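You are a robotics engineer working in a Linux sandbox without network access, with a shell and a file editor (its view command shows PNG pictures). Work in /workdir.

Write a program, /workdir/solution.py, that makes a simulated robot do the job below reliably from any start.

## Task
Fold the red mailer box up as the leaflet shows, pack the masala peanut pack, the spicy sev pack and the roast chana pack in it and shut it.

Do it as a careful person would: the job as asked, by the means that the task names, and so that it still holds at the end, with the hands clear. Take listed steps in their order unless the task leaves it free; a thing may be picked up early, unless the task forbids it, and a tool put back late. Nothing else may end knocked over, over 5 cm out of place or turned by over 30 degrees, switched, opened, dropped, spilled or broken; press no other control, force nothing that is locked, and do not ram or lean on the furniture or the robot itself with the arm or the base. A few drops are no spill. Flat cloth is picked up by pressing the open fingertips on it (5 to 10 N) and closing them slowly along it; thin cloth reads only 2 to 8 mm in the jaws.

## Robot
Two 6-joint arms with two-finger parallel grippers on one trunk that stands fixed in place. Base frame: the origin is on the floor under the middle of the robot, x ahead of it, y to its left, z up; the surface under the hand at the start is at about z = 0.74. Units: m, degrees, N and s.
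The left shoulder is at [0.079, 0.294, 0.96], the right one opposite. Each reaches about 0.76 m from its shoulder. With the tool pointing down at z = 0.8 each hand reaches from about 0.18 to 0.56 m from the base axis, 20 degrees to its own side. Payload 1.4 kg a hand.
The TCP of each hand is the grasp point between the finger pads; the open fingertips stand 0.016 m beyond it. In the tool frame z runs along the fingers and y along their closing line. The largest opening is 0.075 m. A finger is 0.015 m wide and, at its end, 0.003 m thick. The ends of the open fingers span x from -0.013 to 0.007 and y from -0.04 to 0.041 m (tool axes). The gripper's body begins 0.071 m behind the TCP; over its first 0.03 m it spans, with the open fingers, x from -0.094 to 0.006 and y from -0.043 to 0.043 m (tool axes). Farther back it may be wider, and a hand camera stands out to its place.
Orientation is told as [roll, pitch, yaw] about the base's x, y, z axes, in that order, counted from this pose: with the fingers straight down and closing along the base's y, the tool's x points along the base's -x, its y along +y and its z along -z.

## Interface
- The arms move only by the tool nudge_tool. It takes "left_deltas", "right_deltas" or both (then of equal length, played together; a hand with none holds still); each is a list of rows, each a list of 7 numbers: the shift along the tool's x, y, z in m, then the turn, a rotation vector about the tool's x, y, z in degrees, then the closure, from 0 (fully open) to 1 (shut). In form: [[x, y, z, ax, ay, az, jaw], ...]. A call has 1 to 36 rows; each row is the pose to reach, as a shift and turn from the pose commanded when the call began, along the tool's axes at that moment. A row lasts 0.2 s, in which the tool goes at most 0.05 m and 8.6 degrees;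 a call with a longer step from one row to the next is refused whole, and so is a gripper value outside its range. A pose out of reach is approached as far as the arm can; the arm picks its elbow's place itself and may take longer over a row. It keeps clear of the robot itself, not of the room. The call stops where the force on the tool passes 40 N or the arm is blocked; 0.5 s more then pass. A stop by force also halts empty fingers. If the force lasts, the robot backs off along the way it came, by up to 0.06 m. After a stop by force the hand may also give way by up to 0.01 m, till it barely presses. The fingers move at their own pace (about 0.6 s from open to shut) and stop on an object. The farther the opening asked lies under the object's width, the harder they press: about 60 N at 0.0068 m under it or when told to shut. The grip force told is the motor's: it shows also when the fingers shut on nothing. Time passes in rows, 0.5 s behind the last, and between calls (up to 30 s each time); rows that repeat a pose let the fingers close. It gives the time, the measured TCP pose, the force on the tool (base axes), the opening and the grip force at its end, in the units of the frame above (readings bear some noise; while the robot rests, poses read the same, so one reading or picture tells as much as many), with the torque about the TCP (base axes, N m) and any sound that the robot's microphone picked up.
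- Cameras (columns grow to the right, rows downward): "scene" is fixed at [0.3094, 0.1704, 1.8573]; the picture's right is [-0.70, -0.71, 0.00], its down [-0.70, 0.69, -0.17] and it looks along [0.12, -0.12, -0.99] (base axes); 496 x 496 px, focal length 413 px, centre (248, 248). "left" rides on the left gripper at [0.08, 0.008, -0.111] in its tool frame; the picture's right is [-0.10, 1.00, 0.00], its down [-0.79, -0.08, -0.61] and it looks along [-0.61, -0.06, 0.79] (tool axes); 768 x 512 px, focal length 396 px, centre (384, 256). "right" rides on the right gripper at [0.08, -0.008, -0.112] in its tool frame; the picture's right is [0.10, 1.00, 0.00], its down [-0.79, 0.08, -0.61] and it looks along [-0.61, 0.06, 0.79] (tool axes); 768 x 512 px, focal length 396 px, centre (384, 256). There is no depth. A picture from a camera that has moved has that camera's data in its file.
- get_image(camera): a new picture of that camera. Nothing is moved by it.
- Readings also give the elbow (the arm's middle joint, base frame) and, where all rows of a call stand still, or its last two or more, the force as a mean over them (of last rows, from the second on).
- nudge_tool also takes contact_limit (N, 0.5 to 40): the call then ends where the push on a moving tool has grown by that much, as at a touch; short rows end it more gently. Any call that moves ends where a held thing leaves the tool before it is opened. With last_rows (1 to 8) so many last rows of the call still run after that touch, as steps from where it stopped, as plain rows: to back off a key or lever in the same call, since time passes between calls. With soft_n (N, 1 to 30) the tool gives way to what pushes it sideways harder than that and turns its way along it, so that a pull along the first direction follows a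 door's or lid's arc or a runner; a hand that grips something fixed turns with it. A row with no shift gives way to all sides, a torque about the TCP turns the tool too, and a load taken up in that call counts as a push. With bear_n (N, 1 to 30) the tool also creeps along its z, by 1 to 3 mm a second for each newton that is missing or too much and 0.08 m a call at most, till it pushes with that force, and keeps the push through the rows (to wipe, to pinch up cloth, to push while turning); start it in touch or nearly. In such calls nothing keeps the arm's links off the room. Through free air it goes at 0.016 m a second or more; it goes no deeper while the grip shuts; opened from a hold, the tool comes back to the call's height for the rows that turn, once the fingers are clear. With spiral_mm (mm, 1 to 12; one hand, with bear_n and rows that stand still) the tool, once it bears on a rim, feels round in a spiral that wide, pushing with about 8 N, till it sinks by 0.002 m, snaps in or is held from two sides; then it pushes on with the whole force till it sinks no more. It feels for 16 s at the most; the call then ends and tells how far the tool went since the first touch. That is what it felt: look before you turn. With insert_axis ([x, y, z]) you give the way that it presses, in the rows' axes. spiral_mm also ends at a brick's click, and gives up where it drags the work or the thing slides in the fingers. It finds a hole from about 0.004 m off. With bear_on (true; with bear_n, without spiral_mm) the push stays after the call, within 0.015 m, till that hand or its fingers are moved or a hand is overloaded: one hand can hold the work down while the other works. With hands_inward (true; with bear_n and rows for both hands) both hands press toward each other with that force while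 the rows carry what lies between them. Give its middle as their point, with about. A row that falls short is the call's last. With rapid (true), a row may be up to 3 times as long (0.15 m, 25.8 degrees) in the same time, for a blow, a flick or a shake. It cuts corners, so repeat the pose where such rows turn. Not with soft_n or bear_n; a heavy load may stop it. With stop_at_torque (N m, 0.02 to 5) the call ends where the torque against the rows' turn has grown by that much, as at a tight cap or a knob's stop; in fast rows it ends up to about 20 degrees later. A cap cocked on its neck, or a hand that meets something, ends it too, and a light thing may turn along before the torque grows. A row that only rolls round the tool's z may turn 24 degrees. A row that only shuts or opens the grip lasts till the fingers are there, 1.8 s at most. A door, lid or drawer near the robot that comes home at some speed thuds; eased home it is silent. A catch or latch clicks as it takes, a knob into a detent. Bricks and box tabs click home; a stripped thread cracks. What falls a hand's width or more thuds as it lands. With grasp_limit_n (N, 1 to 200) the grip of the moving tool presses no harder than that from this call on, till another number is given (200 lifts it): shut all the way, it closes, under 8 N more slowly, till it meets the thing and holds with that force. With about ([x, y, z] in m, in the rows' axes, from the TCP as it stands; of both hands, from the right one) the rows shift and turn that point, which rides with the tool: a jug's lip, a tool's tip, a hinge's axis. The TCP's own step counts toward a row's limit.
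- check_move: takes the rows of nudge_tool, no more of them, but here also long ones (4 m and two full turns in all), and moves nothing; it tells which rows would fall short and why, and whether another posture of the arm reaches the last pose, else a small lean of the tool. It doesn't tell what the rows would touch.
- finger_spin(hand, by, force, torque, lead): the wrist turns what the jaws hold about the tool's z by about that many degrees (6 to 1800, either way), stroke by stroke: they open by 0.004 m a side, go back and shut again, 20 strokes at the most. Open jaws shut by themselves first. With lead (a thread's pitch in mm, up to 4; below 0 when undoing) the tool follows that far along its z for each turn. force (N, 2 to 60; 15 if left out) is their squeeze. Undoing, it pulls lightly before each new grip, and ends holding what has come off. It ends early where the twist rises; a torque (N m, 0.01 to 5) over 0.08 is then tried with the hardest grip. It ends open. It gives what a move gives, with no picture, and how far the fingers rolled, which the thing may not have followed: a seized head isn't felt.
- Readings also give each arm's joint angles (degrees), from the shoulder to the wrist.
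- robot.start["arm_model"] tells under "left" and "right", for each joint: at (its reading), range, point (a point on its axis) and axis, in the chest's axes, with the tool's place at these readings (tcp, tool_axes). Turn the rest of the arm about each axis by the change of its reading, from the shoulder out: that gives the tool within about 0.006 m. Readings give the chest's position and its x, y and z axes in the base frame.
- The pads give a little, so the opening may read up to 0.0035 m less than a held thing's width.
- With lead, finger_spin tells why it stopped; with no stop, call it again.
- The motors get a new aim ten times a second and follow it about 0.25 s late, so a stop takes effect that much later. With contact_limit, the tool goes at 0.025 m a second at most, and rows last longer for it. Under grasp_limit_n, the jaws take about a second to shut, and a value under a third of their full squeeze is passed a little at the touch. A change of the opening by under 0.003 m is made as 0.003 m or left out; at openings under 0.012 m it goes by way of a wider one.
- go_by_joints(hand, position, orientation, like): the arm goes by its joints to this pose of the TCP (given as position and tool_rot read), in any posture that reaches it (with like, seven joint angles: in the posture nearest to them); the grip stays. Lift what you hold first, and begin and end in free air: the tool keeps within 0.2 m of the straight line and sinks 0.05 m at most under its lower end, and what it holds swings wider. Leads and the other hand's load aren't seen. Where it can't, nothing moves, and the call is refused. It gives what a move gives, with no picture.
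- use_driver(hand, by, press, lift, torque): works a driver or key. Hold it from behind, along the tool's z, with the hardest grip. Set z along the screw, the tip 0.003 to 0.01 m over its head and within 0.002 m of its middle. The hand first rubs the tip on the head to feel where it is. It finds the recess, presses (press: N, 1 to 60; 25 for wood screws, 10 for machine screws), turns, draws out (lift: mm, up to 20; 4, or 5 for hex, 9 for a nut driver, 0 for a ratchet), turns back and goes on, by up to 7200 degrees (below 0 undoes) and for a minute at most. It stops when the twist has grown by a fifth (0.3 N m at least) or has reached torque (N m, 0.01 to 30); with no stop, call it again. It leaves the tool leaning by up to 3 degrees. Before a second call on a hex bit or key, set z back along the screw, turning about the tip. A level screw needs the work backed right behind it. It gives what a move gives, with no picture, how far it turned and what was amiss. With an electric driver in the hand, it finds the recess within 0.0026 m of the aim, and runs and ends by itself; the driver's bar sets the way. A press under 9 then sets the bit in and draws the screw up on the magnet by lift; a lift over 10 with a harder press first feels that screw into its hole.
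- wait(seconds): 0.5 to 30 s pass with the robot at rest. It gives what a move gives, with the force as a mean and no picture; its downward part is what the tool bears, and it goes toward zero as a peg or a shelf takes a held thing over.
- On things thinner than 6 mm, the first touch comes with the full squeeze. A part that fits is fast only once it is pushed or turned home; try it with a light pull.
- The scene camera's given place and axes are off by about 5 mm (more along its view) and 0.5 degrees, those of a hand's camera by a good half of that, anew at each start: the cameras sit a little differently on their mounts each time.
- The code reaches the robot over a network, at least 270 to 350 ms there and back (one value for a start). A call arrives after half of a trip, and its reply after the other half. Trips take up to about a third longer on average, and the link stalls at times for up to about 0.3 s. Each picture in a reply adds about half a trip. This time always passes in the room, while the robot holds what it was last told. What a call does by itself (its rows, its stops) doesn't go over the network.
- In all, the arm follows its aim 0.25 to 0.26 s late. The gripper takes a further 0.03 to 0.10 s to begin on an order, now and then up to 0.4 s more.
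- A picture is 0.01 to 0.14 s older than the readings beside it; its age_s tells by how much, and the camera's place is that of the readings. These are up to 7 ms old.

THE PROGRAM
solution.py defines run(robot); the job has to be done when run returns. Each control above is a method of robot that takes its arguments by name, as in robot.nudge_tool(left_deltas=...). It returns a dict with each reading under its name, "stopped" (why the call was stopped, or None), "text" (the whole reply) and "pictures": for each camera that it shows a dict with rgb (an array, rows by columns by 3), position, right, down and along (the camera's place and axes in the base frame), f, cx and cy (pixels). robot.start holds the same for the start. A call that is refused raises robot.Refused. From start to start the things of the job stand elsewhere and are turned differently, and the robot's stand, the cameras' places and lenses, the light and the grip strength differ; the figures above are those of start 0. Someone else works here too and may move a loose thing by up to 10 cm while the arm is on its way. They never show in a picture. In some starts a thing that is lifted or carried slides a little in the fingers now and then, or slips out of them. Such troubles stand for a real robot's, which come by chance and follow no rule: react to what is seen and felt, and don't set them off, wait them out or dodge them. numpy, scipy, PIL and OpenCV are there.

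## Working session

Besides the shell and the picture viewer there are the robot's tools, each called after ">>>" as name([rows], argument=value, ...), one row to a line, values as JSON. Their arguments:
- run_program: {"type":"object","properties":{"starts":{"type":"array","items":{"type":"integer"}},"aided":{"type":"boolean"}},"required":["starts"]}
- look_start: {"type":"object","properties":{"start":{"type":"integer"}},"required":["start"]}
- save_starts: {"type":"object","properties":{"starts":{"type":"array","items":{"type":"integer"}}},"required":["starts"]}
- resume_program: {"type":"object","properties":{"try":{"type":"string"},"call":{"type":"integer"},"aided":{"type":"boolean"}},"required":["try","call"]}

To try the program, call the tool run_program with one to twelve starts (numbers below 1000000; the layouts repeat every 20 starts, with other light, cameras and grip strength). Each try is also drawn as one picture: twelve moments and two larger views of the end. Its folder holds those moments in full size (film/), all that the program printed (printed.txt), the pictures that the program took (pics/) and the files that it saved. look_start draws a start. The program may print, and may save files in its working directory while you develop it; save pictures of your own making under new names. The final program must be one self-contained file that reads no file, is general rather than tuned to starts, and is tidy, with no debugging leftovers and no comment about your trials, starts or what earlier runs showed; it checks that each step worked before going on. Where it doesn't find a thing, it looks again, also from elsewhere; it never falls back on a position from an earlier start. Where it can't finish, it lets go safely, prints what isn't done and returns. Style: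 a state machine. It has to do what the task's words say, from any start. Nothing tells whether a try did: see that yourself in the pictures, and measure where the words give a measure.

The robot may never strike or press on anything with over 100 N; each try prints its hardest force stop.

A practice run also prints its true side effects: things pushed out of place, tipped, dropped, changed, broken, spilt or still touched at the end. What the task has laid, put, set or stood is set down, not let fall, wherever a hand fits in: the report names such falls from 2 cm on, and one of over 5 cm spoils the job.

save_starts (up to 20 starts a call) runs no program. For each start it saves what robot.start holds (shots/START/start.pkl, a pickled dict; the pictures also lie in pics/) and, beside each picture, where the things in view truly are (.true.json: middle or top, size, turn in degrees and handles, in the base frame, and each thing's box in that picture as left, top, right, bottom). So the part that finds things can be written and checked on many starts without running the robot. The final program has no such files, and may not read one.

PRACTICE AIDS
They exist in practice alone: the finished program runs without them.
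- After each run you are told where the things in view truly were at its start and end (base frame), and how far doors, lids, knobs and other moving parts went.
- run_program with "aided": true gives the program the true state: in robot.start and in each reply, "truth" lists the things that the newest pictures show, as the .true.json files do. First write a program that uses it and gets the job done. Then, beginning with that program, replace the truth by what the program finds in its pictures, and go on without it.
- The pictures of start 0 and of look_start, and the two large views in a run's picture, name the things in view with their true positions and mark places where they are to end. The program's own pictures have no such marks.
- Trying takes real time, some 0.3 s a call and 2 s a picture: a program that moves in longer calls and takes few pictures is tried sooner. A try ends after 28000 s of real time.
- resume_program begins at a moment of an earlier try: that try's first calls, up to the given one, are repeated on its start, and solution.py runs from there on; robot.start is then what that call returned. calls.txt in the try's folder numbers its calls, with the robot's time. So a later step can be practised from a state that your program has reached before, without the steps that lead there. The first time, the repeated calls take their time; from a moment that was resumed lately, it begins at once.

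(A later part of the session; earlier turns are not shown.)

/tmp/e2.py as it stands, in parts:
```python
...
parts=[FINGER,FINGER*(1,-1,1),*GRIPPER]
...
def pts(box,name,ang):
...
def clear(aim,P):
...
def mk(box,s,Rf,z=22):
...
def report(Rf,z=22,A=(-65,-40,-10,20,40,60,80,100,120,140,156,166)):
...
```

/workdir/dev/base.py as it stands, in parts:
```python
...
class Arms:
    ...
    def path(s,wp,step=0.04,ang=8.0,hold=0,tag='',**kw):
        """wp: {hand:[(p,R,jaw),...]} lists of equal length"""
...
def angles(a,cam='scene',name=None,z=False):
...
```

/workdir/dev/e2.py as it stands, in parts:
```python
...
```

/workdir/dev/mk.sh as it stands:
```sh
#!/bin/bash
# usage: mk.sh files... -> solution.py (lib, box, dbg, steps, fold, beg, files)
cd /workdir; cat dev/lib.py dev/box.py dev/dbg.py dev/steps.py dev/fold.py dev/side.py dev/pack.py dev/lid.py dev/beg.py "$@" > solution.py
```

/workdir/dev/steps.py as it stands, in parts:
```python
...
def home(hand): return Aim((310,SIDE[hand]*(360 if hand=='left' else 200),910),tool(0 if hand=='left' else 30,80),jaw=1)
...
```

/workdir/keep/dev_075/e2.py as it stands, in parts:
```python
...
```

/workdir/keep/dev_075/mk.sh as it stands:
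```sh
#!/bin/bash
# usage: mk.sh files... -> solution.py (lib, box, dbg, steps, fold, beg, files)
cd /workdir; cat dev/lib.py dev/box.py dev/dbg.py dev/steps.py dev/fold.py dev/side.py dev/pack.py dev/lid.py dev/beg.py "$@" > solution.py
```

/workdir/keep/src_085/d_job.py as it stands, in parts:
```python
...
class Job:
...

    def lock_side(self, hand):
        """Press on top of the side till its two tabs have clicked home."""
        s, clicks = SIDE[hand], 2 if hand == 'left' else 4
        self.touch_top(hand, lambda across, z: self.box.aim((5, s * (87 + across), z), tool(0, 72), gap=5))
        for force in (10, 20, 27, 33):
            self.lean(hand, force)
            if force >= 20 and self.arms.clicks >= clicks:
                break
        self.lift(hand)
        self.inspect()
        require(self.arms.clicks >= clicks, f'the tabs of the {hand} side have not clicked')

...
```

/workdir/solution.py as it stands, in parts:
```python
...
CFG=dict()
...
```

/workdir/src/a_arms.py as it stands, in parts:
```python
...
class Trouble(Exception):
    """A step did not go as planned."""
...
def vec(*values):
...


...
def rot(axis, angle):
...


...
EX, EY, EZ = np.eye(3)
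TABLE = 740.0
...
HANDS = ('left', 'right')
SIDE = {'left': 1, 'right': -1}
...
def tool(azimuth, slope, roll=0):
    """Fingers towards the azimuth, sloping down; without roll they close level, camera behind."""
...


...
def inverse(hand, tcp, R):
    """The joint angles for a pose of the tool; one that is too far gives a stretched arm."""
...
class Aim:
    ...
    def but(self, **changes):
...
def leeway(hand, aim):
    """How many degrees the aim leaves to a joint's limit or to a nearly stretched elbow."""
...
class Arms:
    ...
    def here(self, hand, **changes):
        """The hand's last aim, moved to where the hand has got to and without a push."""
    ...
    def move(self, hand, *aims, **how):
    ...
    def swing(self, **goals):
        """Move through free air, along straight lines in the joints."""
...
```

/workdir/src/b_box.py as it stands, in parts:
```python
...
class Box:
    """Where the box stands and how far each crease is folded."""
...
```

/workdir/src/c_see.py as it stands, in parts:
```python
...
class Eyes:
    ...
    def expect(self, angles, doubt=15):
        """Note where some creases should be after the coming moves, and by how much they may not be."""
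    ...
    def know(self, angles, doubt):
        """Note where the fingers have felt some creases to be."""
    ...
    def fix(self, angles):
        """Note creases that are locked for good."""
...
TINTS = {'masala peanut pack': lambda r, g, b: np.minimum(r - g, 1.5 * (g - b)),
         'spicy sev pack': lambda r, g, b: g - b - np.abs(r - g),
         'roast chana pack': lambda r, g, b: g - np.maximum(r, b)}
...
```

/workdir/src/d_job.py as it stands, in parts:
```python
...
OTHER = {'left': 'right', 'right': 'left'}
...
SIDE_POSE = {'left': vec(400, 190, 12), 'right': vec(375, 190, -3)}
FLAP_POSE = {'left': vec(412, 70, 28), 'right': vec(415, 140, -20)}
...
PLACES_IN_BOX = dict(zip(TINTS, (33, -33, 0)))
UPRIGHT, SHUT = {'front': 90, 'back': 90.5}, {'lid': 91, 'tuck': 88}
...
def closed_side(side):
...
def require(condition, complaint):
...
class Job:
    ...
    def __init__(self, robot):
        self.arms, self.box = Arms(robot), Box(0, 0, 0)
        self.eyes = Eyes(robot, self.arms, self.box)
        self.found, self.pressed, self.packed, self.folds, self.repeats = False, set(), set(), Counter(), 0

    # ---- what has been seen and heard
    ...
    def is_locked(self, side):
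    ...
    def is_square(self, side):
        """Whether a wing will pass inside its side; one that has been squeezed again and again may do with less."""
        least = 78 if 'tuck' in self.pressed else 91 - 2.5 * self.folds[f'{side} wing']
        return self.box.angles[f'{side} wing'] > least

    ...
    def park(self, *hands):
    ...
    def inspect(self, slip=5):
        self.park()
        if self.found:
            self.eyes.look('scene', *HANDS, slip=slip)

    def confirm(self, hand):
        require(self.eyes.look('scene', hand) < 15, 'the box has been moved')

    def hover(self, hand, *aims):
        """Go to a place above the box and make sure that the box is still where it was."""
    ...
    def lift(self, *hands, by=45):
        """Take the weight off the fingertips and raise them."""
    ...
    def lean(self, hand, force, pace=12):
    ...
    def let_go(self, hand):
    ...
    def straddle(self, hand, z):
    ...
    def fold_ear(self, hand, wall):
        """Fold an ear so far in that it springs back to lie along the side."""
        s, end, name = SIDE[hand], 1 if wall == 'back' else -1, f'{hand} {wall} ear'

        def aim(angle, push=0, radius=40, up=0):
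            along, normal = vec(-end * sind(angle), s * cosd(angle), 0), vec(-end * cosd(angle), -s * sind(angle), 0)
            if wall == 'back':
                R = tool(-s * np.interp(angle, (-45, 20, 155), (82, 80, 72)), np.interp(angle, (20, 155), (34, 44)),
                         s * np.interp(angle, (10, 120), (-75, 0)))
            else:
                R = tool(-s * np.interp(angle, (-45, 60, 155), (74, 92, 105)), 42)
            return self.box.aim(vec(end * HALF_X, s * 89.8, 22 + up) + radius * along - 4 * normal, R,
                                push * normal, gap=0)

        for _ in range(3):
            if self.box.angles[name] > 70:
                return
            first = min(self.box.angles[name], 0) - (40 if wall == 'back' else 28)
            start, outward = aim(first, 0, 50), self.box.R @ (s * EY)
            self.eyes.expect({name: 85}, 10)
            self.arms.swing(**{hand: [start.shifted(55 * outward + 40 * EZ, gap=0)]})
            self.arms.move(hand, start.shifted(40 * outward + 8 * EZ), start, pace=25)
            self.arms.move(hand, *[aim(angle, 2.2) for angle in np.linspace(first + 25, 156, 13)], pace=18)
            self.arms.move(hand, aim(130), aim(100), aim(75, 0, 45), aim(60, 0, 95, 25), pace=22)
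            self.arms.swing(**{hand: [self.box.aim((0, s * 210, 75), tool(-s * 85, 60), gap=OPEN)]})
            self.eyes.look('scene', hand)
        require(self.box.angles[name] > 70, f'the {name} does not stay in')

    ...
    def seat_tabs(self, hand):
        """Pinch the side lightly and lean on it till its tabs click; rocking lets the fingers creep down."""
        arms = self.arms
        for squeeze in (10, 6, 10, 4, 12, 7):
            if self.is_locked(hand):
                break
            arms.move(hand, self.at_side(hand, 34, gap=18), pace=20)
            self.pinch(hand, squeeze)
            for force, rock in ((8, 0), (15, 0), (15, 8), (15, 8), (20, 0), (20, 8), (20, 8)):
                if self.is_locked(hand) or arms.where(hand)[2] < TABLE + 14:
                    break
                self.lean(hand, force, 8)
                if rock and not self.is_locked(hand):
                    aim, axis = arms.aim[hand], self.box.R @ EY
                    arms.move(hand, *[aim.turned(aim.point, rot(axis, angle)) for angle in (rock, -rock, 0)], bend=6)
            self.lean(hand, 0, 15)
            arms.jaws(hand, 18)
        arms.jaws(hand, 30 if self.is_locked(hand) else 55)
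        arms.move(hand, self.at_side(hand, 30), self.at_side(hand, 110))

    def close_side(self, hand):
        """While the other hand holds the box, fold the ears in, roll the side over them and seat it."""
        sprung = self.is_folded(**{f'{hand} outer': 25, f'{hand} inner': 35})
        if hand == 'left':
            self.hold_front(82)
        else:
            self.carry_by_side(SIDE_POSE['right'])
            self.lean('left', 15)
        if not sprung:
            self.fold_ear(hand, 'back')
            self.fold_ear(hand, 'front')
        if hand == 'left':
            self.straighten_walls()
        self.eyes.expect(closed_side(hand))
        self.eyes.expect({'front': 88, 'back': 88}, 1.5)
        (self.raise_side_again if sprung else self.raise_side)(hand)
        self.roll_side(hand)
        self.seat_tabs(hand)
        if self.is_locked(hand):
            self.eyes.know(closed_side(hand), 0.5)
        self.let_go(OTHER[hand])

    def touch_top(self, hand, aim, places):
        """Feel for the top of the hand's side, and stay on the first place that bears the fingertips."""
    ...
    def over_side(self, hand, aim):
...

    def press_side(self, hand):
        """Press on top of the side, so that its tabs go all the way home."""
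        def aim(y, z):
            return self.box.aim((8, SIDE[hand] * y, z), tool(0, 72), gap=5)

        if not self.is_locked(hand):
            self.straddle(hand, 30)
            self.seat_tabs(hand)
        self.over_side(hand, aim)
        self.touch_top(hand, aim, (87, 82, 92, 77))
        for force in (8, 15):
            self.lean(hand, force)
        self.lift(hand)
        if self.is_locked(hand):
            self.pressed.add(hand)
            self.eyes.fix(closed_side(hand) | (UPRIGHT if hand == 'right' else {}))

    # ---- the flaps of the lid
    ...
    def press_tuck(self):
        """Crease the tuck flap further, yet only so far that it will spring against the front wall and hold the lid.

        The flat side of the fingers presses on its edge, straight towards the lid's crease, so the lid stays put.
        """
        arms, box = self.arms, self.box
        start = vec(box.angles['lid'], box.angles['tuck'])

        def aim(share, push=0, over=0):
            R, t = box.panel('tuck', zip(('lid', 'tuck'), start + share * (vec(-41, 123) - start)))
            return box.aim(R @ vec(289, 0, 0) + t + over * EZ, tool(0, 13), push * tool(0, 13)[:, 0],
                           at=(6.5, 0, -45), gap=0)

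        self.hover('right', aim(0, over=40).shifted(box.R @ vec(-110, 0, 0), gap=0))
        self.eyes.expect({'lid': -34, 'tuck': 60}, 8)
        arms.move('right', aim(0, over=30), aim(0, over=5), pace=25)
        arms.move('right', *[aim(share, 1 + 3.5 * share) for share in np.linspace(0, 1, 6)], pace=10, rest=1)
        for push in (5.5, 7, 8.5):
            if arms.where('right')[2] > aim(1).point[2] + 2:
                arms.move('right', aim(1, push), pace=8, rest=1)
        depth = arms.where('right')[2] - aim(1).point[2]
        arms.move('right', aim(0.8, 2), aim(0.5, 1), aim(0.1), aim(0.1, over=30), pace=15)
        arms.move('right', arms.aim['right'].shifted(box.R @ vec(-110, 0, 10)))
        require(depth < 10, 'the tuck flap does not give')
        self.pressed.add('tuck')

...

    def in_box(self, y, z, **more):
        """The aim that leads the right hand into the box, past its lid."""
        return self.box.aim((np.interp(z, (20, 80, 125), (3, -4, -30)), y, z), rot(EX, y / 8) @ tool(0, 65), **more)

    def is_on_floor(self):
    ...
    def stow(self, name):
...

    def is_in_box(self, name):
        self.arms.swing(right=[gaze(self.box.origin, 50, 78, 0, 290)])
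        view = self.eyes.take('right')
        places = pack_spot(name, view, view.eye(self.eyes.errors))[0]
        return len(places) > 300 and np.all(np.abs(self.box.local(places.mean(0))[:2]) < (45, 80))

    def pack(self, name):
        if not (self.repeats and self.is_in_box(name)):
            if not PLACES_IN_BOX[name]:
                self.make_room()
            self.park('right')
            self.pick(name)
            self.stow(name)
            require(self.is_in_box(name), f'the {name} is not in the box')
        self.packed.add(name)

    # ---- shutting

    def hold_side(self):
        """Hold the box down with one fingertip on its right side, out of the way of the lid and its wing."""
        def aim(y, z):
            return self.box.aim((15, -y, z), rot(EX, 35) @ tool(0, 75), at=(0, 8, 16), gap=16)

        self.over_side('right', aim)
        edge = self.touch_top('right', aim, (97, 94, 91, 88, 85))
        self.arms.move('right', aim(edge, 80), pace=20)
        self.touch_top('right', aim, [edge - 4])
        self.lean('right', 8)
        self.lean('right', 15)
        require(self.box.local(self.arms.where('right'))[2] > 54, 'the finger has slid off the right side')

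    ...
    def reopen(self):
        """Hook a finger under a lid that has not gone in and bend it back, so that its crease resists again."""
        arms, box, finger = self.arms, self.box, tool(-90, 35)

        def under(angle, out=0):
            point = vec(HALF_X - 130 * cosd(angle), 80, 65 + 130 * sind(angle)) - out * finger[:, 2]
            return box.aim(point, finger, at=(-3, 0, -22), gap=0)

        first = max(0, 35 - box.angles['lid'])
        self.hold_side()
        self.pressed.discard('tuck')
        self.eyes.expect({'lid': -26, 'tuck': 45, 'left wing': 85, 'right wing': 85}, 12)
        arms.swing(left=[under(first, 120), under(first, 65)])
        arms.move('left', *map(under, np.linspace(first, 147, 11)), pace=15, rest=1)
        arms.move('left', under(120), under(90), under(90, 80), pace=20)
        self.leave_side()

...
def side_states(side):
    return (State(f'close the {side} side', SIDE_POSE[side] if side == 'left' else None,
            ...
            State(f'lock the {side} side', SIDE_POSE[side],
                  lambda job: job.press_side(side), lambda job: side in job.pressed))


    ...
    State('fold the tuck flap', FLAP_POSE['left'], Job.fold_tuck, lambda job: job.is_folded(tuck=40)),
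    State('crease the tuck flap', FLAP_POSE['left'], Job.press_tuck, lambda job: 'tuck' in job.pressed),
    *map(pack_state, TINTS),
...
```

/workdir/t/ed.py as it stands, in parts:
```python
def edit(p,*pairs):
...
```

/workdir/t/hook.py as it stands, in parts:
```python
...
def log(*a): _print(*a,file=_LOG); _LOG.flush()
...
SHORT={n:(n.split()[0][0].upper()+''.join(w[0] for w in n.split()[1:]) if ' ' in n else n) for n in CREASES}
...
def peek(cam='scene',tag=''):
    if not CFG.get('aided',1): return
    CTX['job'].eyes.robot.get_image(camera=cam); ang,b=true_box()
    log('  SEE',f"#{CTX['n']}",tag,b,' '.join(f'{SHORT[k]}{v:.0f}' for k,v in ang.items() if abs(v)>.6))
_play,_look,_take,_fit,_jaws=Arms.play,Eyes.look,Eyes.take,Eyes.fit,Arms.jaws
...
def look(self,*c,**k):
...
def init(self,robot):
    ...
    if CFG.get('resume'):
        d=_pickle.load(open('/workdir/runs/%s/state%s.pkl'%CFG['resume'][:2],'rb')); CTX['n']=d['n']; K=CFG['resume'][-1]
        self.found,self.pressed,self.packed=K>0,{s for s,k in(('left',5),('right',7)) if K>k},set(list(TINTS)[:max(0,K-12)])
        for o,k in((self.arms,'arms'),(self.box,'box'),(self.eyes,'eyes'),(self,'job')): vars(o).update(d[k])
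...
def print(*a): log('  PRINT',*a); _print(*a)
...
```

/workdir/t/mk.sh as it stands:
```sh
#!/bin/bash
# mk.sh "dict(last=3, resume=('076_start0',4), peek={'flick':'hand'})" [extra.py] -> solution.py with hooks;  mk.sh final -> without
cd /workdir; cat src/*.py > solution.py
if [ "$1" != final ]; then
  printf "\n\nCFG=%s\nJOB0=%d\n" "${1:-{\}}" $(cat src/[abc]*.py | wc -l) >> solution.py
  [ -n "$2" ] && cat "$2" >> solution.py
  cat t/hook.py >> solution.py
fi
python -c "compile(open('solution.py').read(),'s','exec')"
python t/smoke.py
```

```bash
cd /workdir; cat > /tmp/e3.py <<'E'
exec(open('/tmp/e2.py').read().split("if __name__")[0])
box=Box(*SIDE_POSE['right']); box.angles.update({'front':85,'back':88,'lid':-30}); s=-1; hand='right'
W=np.concatenate([pts(box,'right wing',{'lid':l}) for l in(-20,-29,-38)]); B=np.r_[pts(box,'back',{}),pts(box,'lid',{'lid':-25})]
FE=np.concatenate([pts(box,'right front ear',{'right front ear':a}) for a in(-30,-10)])
def each(aim,P):
    L=(P-aim.tcp)@aim.R
    return np.array([(L@h[:,:3].T+h[:,3]).max(1).min() for h in H])
for a in(-65,-40,40,60,80,100,120,140,156): print(a,each(mk(box,s,old)(a),W))
for az,sl in((80,38),(72,38),(65,38),(65,42),(60,42),(72,42)):
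  print('az',az,'slope',sl,'rows: roll -90..0; cols: angle -10..156 ; wing | front ear')
  for roll in(-90,-60,-45,-30,-15,0):
    aim=mk(box,s,lambda s,_:tool(-s*az,sl,s*roll)); A=(-10,20,40,60,80,100,120,140,156)
    print('   ',roll,np.array([clear(aim(a),W) for a in A]),np.array([clear(aim(a),FE) for a in A]),np.array([clear(aim(a),pts(box,'right back ear',{'right back ear':a})) for a in A]),round(min((aim(0).tcp+p@aim(0).R.T)[:,2].min() for p in parts[2:])-TABLE))
E
python /tmp/e3.py
```

```text
-65 [20. 44.  2. 23. 50.]
-40 [29. 50. 12. 34. 64.]
40 [ 8. 18.  6. 30. 83.]
60 [ 3.  3.  6. 29. 79.]
80 [18.  6. -1. 21. 68.]
100 [30. 22.  5. 25. 63.]
120 [41. 29. 13. 32. 62.]
140 [37. 21.  7. 26. 54.]
156 [31. 13.  1. 20. 47.]
az 80 slope 38 rows: roll -90..0; cols: angle -10..156 ; wing | front ear
    -90 [ 19.  22.  19.  14.   7.  -3. -13. -14. -14.] [71. 75. 72. 66. 57. 46. 35. 25. 19.] [-4. -3. -1. -0.  0.  1.  1. -6. -7.] 33
    -60 [  9.   7.   3.  -0.  -5. -10. -13. -14. -14.] [71. 69. 60. 53. 48. 46. 35. 25. 19.] [-4. -3. -1.  0.  1.  1. -2. -7. -7.] 34
    -45 [  1.   3.   1.  -1.  -5. -10. -13. -14. -14.] [69. 55. 45. 40. 36. 34. 35. 25. 19.] [-4. -3. -1.  0.  0.  1. -3. -8. -9.] 23
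    -30 [ -5.   1.   2.  -2.  -4. -10. -12. -13. -14.] [65. 51. 42. 33. 28. 25. 26. 29. 28.] [-4. -4. -1. -0.  0. -0. -2. -7. -7.] 14
    -15 [ -6.   0.   4.  -0.   4.   3.   1.  -4. -10.] [71. 55. 45. 34. 28. 24. 25. 30. 36.] [-4. -4. -1. -1. -1. -1. -2. -5. -6.] 11
    0 [-8.  2.  7. 12. 15. 13.  9.  3. -5.] [84. 64. 51. 40. 32. 29. 30. 35. 41.] [-3. -4. -5. -4. -2. -0. -2. -2. -3.] 13
az 72 slope 38 rows: roll -90..0; cols: angle -10..156 ; wing | front ear
    -90 [ 21.  25.  24.  20.  13.   5.  -5. -14. -14.] [57. 62. 61. 56. 48. 38. 27. 18. 15.] [-4. -4. -1. -1.  0.  1.  1. -3. -6.] 33
    -60 [ 12.  12.   8.   7.   2.  -3.  -9. -14. -14.] [57. 62. 61. 55. 48. 38. 27. 17.  9.] [-4. -4. -2. -0.  1.  1.  1. -6. -7.] 34
    -45 [  3.   6.   7.   7.   3.  -4. -10. -14. -14.] [57. 54. 45. 39. 35. 33. 27. 17.  9.] [-5. -4. -2.  0.  0.  1. -0. -7. -7.] 23
    -30 [ -3.   5.   8.   6.   4.  -4.  -7. -10. -13.] [63. 48. 39. 31. 24. 21. 22. 17. 14.] [-5. -4. -2. -0.  0.  0. -1. -5. -6.] 14
    -15 [-5.  5.  8.  6.  6.  6.  3. -2. -7.] [64. 49. 39. 29. 23. 20. 20. 24. 28.] [-4. -5. -2. -1. -1. -1. -1. -5. -5.] 11
    0 [-6.  6. 10. 15. 18. 18. 15.  8.  1.] [78. 58. 45. 34. 25. 20. 21. 26. 32.] [-5. -2. -5. -4. -3. -1. -1. -2. -3.] 13
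az 65 slope 38 rows: roll -90..0; cols: angle -10..156 ; wing | front ear
    -90 [ 22.  28.  28.  24.  19.  11.   2.  -8. -14.] [45. 52. 52. 49. 42. 32. 22. 16. 11.] [-4. -4. -1. -1. -0.  1.  1.  1. -6.] 33
    -60 [ 14.  15.  13.  11.   9.   4.  -3. -11. -14.] [45. 52. 52. 49. 42. 32. 22. 11.  3.] [-4. -5. -3. -0.  0.  1.  1. -4. -6.] 34
    -45 [  4.  11.  12.  14.  11.   4.  -3. -12. -14.] [45. 52. 45. 38. 34. 32. 22. 11.  3.] [-5. -4. -3. -0.  0.  1.  1. -4. -7.] 23
    -30 [ -1.   9.  13.  13.   9.   3.  -3.  -9. -10.] [60. 46. 37. 28. 22. 20. 22. 11.  3.] [-5. -5. -3. -0.  0.  0. -0. -4. -6.] 14
    -15 [-4.  8. 11. 11.  7.  9.  6.  1. -4.] [59. 44. 34. 24. 18. 15. 15. 15. 16.] [-4. -5. -3. -1. -1. -1. -1. -3. -5.] 11
    0 [-4. 11. 12. 18. 21. 21. 19. 13.  7.] [71. 52. 38. 27. 17. 14. 14. 17. 23.] [-4. -2. -4. -4. -3. -1. -0. -2. -2.] 13
az 65 slope 42 rows: roll -90..0; cols: angle -10..156 ; wing | front ear
    -90 [ 18.  24.  24.  21.  15.   7.  -3. -13. -13.] [47. 54. 54. 50. 44. 35. 25. 20. 15.] [-4. -4. -1. -1. -0.  1.  1. -0. -5.] 39
    -60 [  9.  11.   7.   7.   4.  -0.  -5. -14. -14.] [47. 54. 54. 50. 44. 35. 25. 14.  7.] [-4. -4. -3. -0.  0.  1.  1. -5. -6.] 40
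    -45 [ -1.   4.   6.   8.   5.  -1.  -7. -14. -14.] [47. 54. 47. 40. 36. 35. 25. 14.  7.] [-4. -5. -3. -0.  0.  0. -1. -5. -7.] 33
    -30 [ -5.   3.   7.   7.   5.  -2.  -4.  -8. -10.] [59. 47. 38. 30. 24. 21. 25. 14.  7.] [-4. -5. -3. -0. -0. -0. -2. -5. -6.] 25
    -15 [-7.  2.  7.  6.  7.  7.  4. -0. -5.] [60. 45. 35. 25. 19. 16. 17. 15. 15.] [-5. -5. -4. -2. -2. -2. -2. -5. -5.] 22
    0 [-8.  4.  9. 15. 19. 20. 18. 12.  6.] [71. 52. 38. 27. 19. 15. 15. 19. 24.] [-5. -2. -5. -5. -4. -3. -2. -3. -4.] 24
az 60 slope 42 rows: roll -90..0; cols: angle -10..156 ; wing | front ear
    -90 [ 18.  25.  26.  24.  19.  11.   2.  -8. -14.] [38. 46. 47. 45. 39. 30. 23. 17. 16.] [-4. -4. -2. -1. -0.  0.  1.  1. -5.] 39
    -60 [ 10.  13.  10.  10.   9.   5.  -1.  -9. -14.] [38. 46. 47. 45. 39. 30. 20. 10.  2.] [-4. -4. -3. -1.  0.  1.  1. -3. -6.] 40
    -45 [  1.   7.  10.  12.  11.   5.  -2. -11. -14.] [39. 46. 47. 42. 38. 30. 20. 10.  2.] [-4. -5. -3. -1.  0.  0. -0. -5. -6.] 33
    -30 [ -4.   5.  11.  12.   9.   3.  -0.  -6. -10.] [52. 46. 37. 29. 22. 23. 20. 10.  2.] [-4. -5. -4. -0.  0.  0. -1. -4. -6.] 25
    -15 [-6.  5.  9. 10.  7.  9.  7.  1. -3.] [55. 41. 32. 23. 17. 14. 14. 11.  7.] [-5. -5. -5. -2. -2. -2. -2. -4. -5.] 22
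    0 [-8.  7. 10. 16. 21. 21. 19. 15.  9.] [64. 47. 34. 22. 15. 12. 12. 16. 20.] [-5. -2. -4. -5. -4. -4. -2. -2. -3.] 24
az 72 slope 42 rows: roll -90..0; cols: angle -10..156 ; wing | front ear
    -90 [ 16.  21.  20.  16.   9.   0. -10. -14. -14.] [58. 63. 62. 57. 50. 40. 30. 22. 19.] [-3. -4. -1. -1.  0.  1.  1. -4. -7.] 39
    -60 [  7.   6.   2.   2.  -2.  -5. -12. -14. -14.] [58. 63. 62. 56. 50. 40. 30. 20. 13.] [-4. -4. -2. -0.  0.  1. -1. -6. -7.] 40
    -45 [ -2.   2.   2.   2.  -2.  -5. -13. -14. -14.] [58. 55. 45. 39. 35. 35. 30. 20. 13.] [-5. -4. -3. -0.  0.  0. -2. -6. -8.] 33
    -30 [ -7.  -1.   2.   0.  -1.  -6.  -8. -10. -12.] [63. 48. 40. 31. 25. 23. 25. 20. 13.] [-5. -5. -2. -0. -0. -1. -3. -5. -7.] 25
    -15 [-7. -2.  4.  1.  6.  5.  2. -1. -7.] [65. 49. 38. 30. 23. 20. 21. 25. 29.] [-4. -5. -2. -2. -2. -2. -3. -6. -5.] 22
    0 [-9. -0.  8. 13. 17. 16. 14.  8.  1.] [78. 58. 46. 34. 25. 21. 22. 26. 33.] [-5. -2. -5. -4. -4. -3. -2. -3. -4.] 24
```

```bash
cd /workdir; cat > /tmp/e3.py <<'E'
exec(open('/tmp/e2.py').read().split("if __name__")[0])
new=lambda s,angle: tool(-s * np.interp(angle, (-45, 20), (82, 65)), np.interp(angle, (20, 60, 155), (33, 40, 43)), s * np.interp(angle, (10, 75), (-75, 0)))
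report(new,A=(-75,-65,-40,-10,20,30,40,50,60,70,80,100,120,140,156,166))
for hand in HANDS:
  s=SIDE[hand]; box=Box(*SIDE_POSE[hand]); box.angles.update({'front':85,'back':88,'lid':-30})
  for f in(old,new):
    aim=mk(box,s,f); P=np.r_[pts(box,hand+' front ear',{hand+' front ear':-25}),pts(box,hand+' wing',{})]
    print(hand,[round(clear(a,P)) for a in(aim(130),aim(100),aim(75,0,45),aim(68,0,70,12),aim(60,0,95,25))],inverse(hand,aim(156).tcp,aim(156).R),inverse(hand,aim(60).tcp,aim(60).R))
E
python /tmp/e3.py
```

```text
angle [-75 -65 -40 -10  20  30  40  50  60  70  80 100 120 140 156 166]
left leeway [31. 31. 31. 31. 32. 34. 36. 38. 41. 37. 35. 34. 35. 37. 39. 41.]
  wing lid -22 [ 3.  7. 15. 23. 25. 19. 16. 14. 10. 15. 21. 21. 18. 12.  7.  2.]
  wing lid -28 [ 2.  6. 14. 24. 26. 18. 20. 17. 14. 20. 24. 23. 20. 14.  8.  4.]
  wing lid -36 [-1.  3. 14. 25. 33. 21. 24. 22. 19. 24. 28. 26. 22. 16.  9.  5.]
  back       [24. 25. 21. 29. 30. 31. 35. 37. 35. 30. 28. 30. 25. 17. 12.  6.]
  ear        [-2. -2. -4. -4. -3. -3. -3. -1. -1. -3. -4. -3. -2. -3. -4. -5.]
  front ear  [58. 60. 64. 59. 50. 51. 44. 37. 33. 31. 29. 23. 21. 23. 28. 33.]
  table      [24. 24. 24. 24. 26. 21. 16. 15. 16. 18. 20. 22. 24. 25. 27. 27.] [18. 18. 18. 18. 18. 17. 17. 17. 17. 17. 17. 17. 18. 18. 18. 18.]
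right leeway [48. 48. 48. 55. 49. 52. 56. 57. 58. 59. 60. 63. 68. 72. 71. 70.]
  wing lid -22 [ 3.  7. 15. 23. 25. 19. 16. 14. 10. 15. 21. 21. 18. 12.  7.  2.]
  wing lid -28 [ 2.  6. 14. 24. 26. 18. 20. 17. 14. 20. 24. 23. 20. 14.  8.  4.]
  wing lid -36 [-1.  3. 14. 25. 33. 21. 24. 22. 19. 24. 28. 26. 22. 16.  9.  5.]
  back       [24. 25. 21. 29. 30. 31. 35. 37. 35. 30. 28. 30. 25. 17. 12.  6.]
  ear        [-2. -2. -4. -4. -3. -3. -3. -1. -1. -3. -4. -3. -2. -3. -4. -5.]
  front ear  [58. 60. 64. 59. 50. 51. 44. 37. 33. 31. 29. 23. 21. 23. 28. 33.]
  table      [24. 24. 24. 24. 26. 21. 16. 15. 16. 18. 20. 22. 24. 25. 27. 27.] [18. 18. 18. 18. 18. 17. 17. 17. 17. 17. 17. 17. 18. 18. 18. 18.]
left [12, 13, 8, 26, 35] [ -7.  28. 131.  -0.  49. -58.] [-23.  38. 118.  23.  37. -46.]
left [18, 23, 28, 31, 37] [ -6.  26. 136. -11.  51. -49.] [-20.  27. 134.  -1.  43. -47.]
right [12, 13, 8, 26, 35] [ 47.  48.  95.  -8.  75. -15.] [ 37.  44. 112. -23.  61.  16.]
right [18, 23, 28, 31, 37] [ 49.  47.  98. -12.  80.  -9.] [ 43.  40. 117. -25.  75.   5.]
```

```bash
cd /workdir; cat > /tmp/e3.py <<'E'
exec(open('/tmp/e2.py').read().split("if __name__")[0])
for az0 in(88,95):
  new=lambda s,angle: tool(-s * np.interp(angle, (-60, 20), (az0, 65)), np.interp(angle, (-60, 20, 60, 155), (30, 33, 40, 43)), s * np.interp(angle, (10, 75), (-75, 0)))
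  report(new,A=(-78,-65,-40,-25,-10,20,60,156))
E
python /tmp/e3.py; grep -h "^L .*inspect" runs/11[67]_start*/log.txt | grep -o "[LR]be-[0-9]*" | sort | uniq -c | tr '\n' ' '
```

```text
angle [-78 -65 -40 -25 -10  20  60 156]
left leeway [29. 29. 29. 29. 30. 32. 41. 39.]
  wing lid -22 [ 7. 12. 18. 20. 24. 25. 10.  7.]
  wing lid -28 [ 6. 10. 16. 21. 25. 26. 14.  8.]
  wing lid -36 [ 3.  7. 16. 21. 26. 33. 19.  9.]
  back       [25. 25. 22. 27. 29. 30. 35. 12.]
  ear        [-2. -2. -3. -4. -4. -3. -1. -4.]
  front ear  [67. 69. 68. 64. 60. 50. 33. 28.]
  table      [20. 20. 21. 22. 23. 26. 16. 27.] [18. 18. 18. 18. 18. 18. 17. 18.]
right leeway [42. 41. 46. 49. 54. 49. 58. 71.]
  wing lid -22 [ 7. 12. 18. 20. 24. 25. 10.  7.]
  wing lid -28 [ 6. 10. 16. 21. 25. 26. 14.  8.]
  wing lid -36 [ 3.  7. 16. 21. 26. 33. 19.  9.]
  back       [25. 25. 22. 27. 29. 30. 35. 12.]
  ear        [-2. -2. -3. -4. -4. -3. -1. -4.]
  front ear  [67. 69. 68. 64. 60. 50. 33. 28.]
  table      [20. 20. 21. 22. 23. 26. 16. 27.] [18. 18. 18. 18. 18. 18. 17. 18.]
angle [-78 -65 -40 -25 -10  20  60 156]
left leeway [18. 16. 30. 30. 30. 32. 41. 39.]
  wing lid -22 [10. 14. 19. 20. 24. 25. 10.  7.]
  wing lid -28 [ 8. 12. 16. 20. 24. 26. 14.  8.]
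  wing lid -36 [ 4.  9. 16. 21. 25. 33. 19.  9.]
  back       [25. 23. 24. 28. 29. 30. 35. 12.]
  ear        [-2. -3. -4. -4. -4. -3. -1. -4.]
  front ear  [81. 88. 81. 73. 66. 50. 33. 28.]
  table      [20. 20. 21. 22. 23. 26. 16. 27.] [18. 18. 18. 18. 18. 18. 17. 18.]
right leeway [37. 36. 41. 46. 51. 49. 58. 71.]
  wing lid -22 [10. 14. 19. 20. 24. 25. 10.  7.]
  wing lid -28 [ 8. 12. 16. 20. 24. 26. 14.  8.]
  wing lid -36 [ 4.  9. 16. 21. 25. 33. 19.  9.]
  back       [25. 23. 24. 28. 29. 30. 35. 12.]
  ear        [-2. -3. -4. -4. -4. -3. -1. -4.]
  front ear  [81. 88. 81. 73. 66. 50. 33. 28.]
  table      [20. 20. 21. 22. 23. 26. 16. 27.] [18. 18. 18. 18. 18. 18. 17. 18.]
      1 Lbe-17       1 Lbe-27       1 Lbe-35       5 Lbe-37       3 Lbe-38       3 Lbe-39       6 Lbe-41       1 Lbe-42       1 Lbe-43       1 Rbe-15       1 Rbe-27       1 Rbe-34       1 Rbe-35       1 Rbe-36       2 Rbe-37       8 Rbe-38       4 Rbe-39       2 Rbe-40       1 Rbe-41       2 Rbe-42       5 Rbe-43       1 Rbe-44 
```

```bash
cd /workdir
python - <<'E'
import sys; sys.path.insert(0,'t'); from ed import edit
edit('d',
("""        self.found, self.pressed, self.packed, self.folds, self.repeats = False, set(), set(), Counter(), 0
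""","""        self.found, self.creased, self.packed, self.folds, self.repeats = False, False, set(), Counter(), 0
"""),
("78 if 'tuck' in self.pressed else","78 if self.creased else"),
("""        self.park()
        if self.found:
""","""        self.park()
        for side in filter(self.is_locked, HANDS):
            self.eyes.fix(closed_side(side) | (UPRIGHT if side == 'right' else {}))
        if self.found:
"""),
("""                R = tool(-s * np.interp(angle, (-45, 20, 155), (82, 80, 72)), np.interp(angle, (20, 155), (34, 44)),
                         s * np.interp(angle, (10, 120), (-75, 0)))
""","""                R = tool(-s * np.interp(angle, (-60, 20), (88, 65)), np.interp(angle, (20, 60, 155), (32, 40, 43)),
                         s * np.interp(angle, (10, 75), (-75, 0)))  # rolled at first, to pass under the wing
"""),
("""        for _ in range(3):
            if self.box.angles[name] > 70:
                return
            first = min(""","""        for push in vec(2.4, 3, 3.6) + 0.4 * self.repeats:
            first = min("""),
("aim(angle, 2.2) for angle in np.linspace(first + 25","aim(angle, push) for angle in np.linspace(first + 25"),
("""            self.eyes.look('scene', hand)
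        require(self.box.angles[name] > 70, f'the {name} does not stay in')
""","""            if self.eyes.look('scene', hand) < 12 and self.box.angles[name] > 70:
                return
        raise Trouble(f'the {name} does not stay in')
"""),
("""        if self.is_locked(hand):
            self.eyes.know(closed_side(hand), 0.5)
        self.let_go(OTHER[hand])
""","""        self.let_go(OTHER[hand])
"""),
('''    def press_side(self, hand):
        """Press on top of the side, so that its tabs go all the way home."""
''','''    def lock_side(self, hand):
        """Seat the tabs once more; if they still don't click, press on top of the side."""
'''),
("""        if not self.is_locked(hand):
            self.straddle(hand, 30)
            self.seat_tabs(hand)
        self.over_side(hand, aim)
        self.touch_top(hand, aim, (87, 82, 92, 77))
        for force in (8, 15):
            self.lean(hand, force)
        self.lift(hand)
        if self.is_locked(hand):
            self.pressed.add(hand)
            self.eyes.fix(closed_side(hand) | (UPRIGHT if hand == 'right' else {}))
""","""        self.straddle(hand, 30)
        self.seat_tabs(hand)
        if not self.is_locked(hand):
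            self.over_side(hand, aim)
            self.touch_top(hand, aim, (89, 84, 94, 79))
            for force in (8, 14):
                self.lean(hand, force)
            self.lift(hand)
"""),
("self.pressed.add('tuck')","self.creased = True"),
("self.pressed.discard('tuck')","self.creased = False"),
("lambda job: job.press_side(side), lambda job: side in job.pressed))","lambda job: job.lock_side(side), lambda job: job.is_locked(side)))"),
("lambda job: 'tuck' in job.pressed)","lambda job: job.creased)"),
("""        self.touch_top('right', aim, [edge - 4])
        self.lean('right', 8)
        self.lean('right', 15)
""","""        self.touch_top('right', aim, [edge - 7])
        for force in (7, 14):
            self.arms.move('right', self.arms.here('right', push=self.box.R @ vec(0, 0.12, -1) * force), pace=12)
"""),
('''    def is_in_box(self, name):
''','''    def close_up(self, side):
        """Drag an outer pack in against the middle one, so that the lid's wing finds room beside it."""
        def aim(y, z, push=(0, 0, 0)):
            return self.in_box(side * y, z, lean=side * 14, push=vec(*push) * (1, side, 1), gap=0)

        self.arms.swing(right=[aim(20, 125)])
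        self.arms.move('right', aim(45, 80), aim(55, 35), aim(55, 19, (0, 0, -2.5)).but(pace=5), pace=25, rest=1)
        self.arms.move('right', aim(39, 19, (0, -2, -2.5)), pace=5, rest=1)
        self.arms.move('right', aim(42, 35).but(pace=10), aim(35, 80), aim(20, 125))

    def is_in_box(self, name):
'''),
("""    def in_box(self, y, z, **more):
        \"\"\"The aim that leads the right hand into the box, past its lid.\"\"\"
        return self.box.aim((np.interp(z, (20, 80, 125), (3, -4, -30)), y, z), rot(EX, y / 8) @ tool(0, 65), **more)
""","""    def in_box(self, y, z, lean=None, **more):
        \"\"\"The aim that leads the right hand into the box, past its lid.\"\"\"
        return self.box.aim((np.interp(z, (20, 80, 125), (3, -4, -30)), y, z), rot(EX, lean or y / 8) @ tool(0, 65),
                            **more)
"""),
("""            self.stow(name)
            require(""","""            self.stow(name)
            if not PLACES_IN_BOX[name]:
                self.close_up(1)
                self.close_up(-1)
            require("""),
)
s=open('t/hook.py').read()
s=s.replace("self.found,self.pressed,self.packed=K>0,{s for s,k in(('left',5),('right',7)) if K>k},set(list(TINTS)[:max(0,K-12)])","self.found,self.creased,self.packed=K>0,K>11,set(list(TINTS)[:max(0,K-12)])")
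s=s.replace("""    log('  SEE',f"#{CTX['n']}",tag,b,' '.join(f'{SHORT[k]}{v:.0f}' for k,v in ang.items() if abs(v)>.6))""",
"""    packs=' '.join(f"{n[:4]}{(rot(EZ,-b[2])@(vec(*t['centre'])*1000-vec(b[0],b[1],TABLE))).round().astype(int)}{(t['yaw']-b[2]+45)%90-45:.0f}" for n,t in CTX['truth'].items() if n in TINTS and b is not None and CFG.get('packs'))
    log('  SEE',f"#{CTX['n']}",tag,b,' '.join(f'{SHORT[k]}{v:.0f}' for k,v in ang.items() if abs(v)>.6),packs)""")
open('t/hook.py','w').write(s)
E
grep -n "know(" src/*.py; cat > /tmp/e3.py <<'E'
exec(open('/tmp/e2.py').read().split("if __name__")[0])
box=Box(*FLAP_POSE['left']); box.angles.update({**UPRIGHT,**closed_side('left'),**closed_side('right'),'lid':-30,'tuck':60,'left wing':95,'right wing':95})
for lid in(-25,-34):
 P=np.concatenate([pts(box,n,{'lid':lid}) for n in('left wing','right wing','lid','tuck')]); Q=np.concatenate([pts(box,n,{}) for n in('left top','right top','front','back')])
 for side in(1,-1):
  for lean in(7,14,20):
    A=[box.aim((np.interp(z, (20, 80, 125), (3, -4, -30)), side*y, z), rot(EX, side*lean) @ tool(0, 65)) for y,z in((20,125),(45,80),(55,35),(55,19),(39,19),(35,80))]
    print(lid,side,lean,[round(clear(a,P)) for a in A],[round(clear(a,Q)) for a in A],[round(leeway('right',a)) for a in A])
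E
python /tmp/e3.py; grep -n "^== 1[45]" runs/117_start64/log.txt; cat t/smoke.py
```

```text
src/c_see.py:262:    def know(self, angles, doubt):
src/c_see.py:270:        self.know(angles, 0.5)
-25 1 7 [34, 11, -9, -9, 5, 12] [42, 35, 18, 13, 19, 44] [52, 51, 51, 51, 54, 53]
-25 1 14 [33, 12, 2, 2, 14, 12] [42, 34, 21, 20, 20, 44] [57, 56, 56, 56, 58, 57]
-25 1 20 [33, 12, 10, 10, 13, 11] [41, 35, 22, 17, 16, 40] [61, 60, 60, 60, 62, 61]
-25 -1 7 [34, 11, -9, -9, 5, 12] [42, 35, 18, 13, 19, 44] [46, 54, 59, 59, 57, 53]
-25 -1 14 [33, 12, 2, 2, 14, 12] [42, 34, 21, 20, 20, 44] [42, 50, 55, 55, 53, 49]
-25 -1 20 [33, 12, 10, 10, 13, 11] [41, 35, 22, 17, 16, 40] [39, 47, 52, 52, 49, 46]
-34 1 7 [51, 25, -7, -9, 6, 25] [42, 35, 18, 13, 19, 44] [52, 51, 51, 51, 54, 53]
-34 1 14 [51, 22, 3, 3, 16, 22] [42, 34, 21, 20, 20, 44] [57, 56, 56, 56, 58, 57]
-34 1 20 [47, 21, 11, 11, 17, 21] [41, 35, 22, 17, 16, 40] [61, 60, 60, 60, 62, 61]
-34 -1 7 [51, 25, -7, -9, 6, 25] [42, 35, 18, 13, 19, 44] [46, 54, 59, 59, 57, 53]
-34 -1 14 [51, 22, 3, 3, 16, 22] [42, 34, 21, 20, 20, 44] [42, 50, 55, 55, 53, 49]
-34 -1 20 [47, 21, 11, 11, 17, 21] [41, 35, 22, 17, 16, 40] [39, 47, 52, 52, 49, 46]
407:== 14 pack the roast chana pack #428 t813 real1273
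430:== 15 shut the lid #457 t862 real1319
471:== 15 shut the lid #501 t942 real1421
491:== 15 shut the lid #523 t985 real1471
511:== 15 shut the lid #545 t1028 real1523
"""run solution.py against a robot that never moves, for a few calls"""
import runpy,pickle,os,sys
os.makedirs('/tmp/smoke',exist_ok=True); os.chdir('/tmp/smoke')
class Done(BaseException): pass
class R:
    class Refused(Exception): pass
    start=pickle.load(open('/workdir/shots/0/start.pkl','rb')); n=0
    def __getattr__(s,k):
        def call(**a):
            s.n+=1
            if s.n>3: raise Done
            return dict(s.start,stopped=None)
        return call
try: runpy.run_path('/workdir/solution.py')['run'](R())
except Done: print('smoke ok')
```

```bash
cd /workdir; python - <<'E'
import sys; sys.path.insert(0,'t'); from ed import edit
edit('d',("lean=side * 14,","lean=side * 20,"))
edit('c',('''    def know(self, angles, doubt):
        """Note where the fingers have felt some creases to be."""
        self.box.angles.update(angles)
        self.expect(angles, doubt)

''',''),
("""        self.know(angles, 0.5)
""","""        self.box.angles.update(angles)
        self.expect(angles, 0.5)
"""))
E
t/mk.sh "dict(packs=1,peek={'close_up':'scene','leave_box':'scene'})"
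```

```text
smoke ok
```

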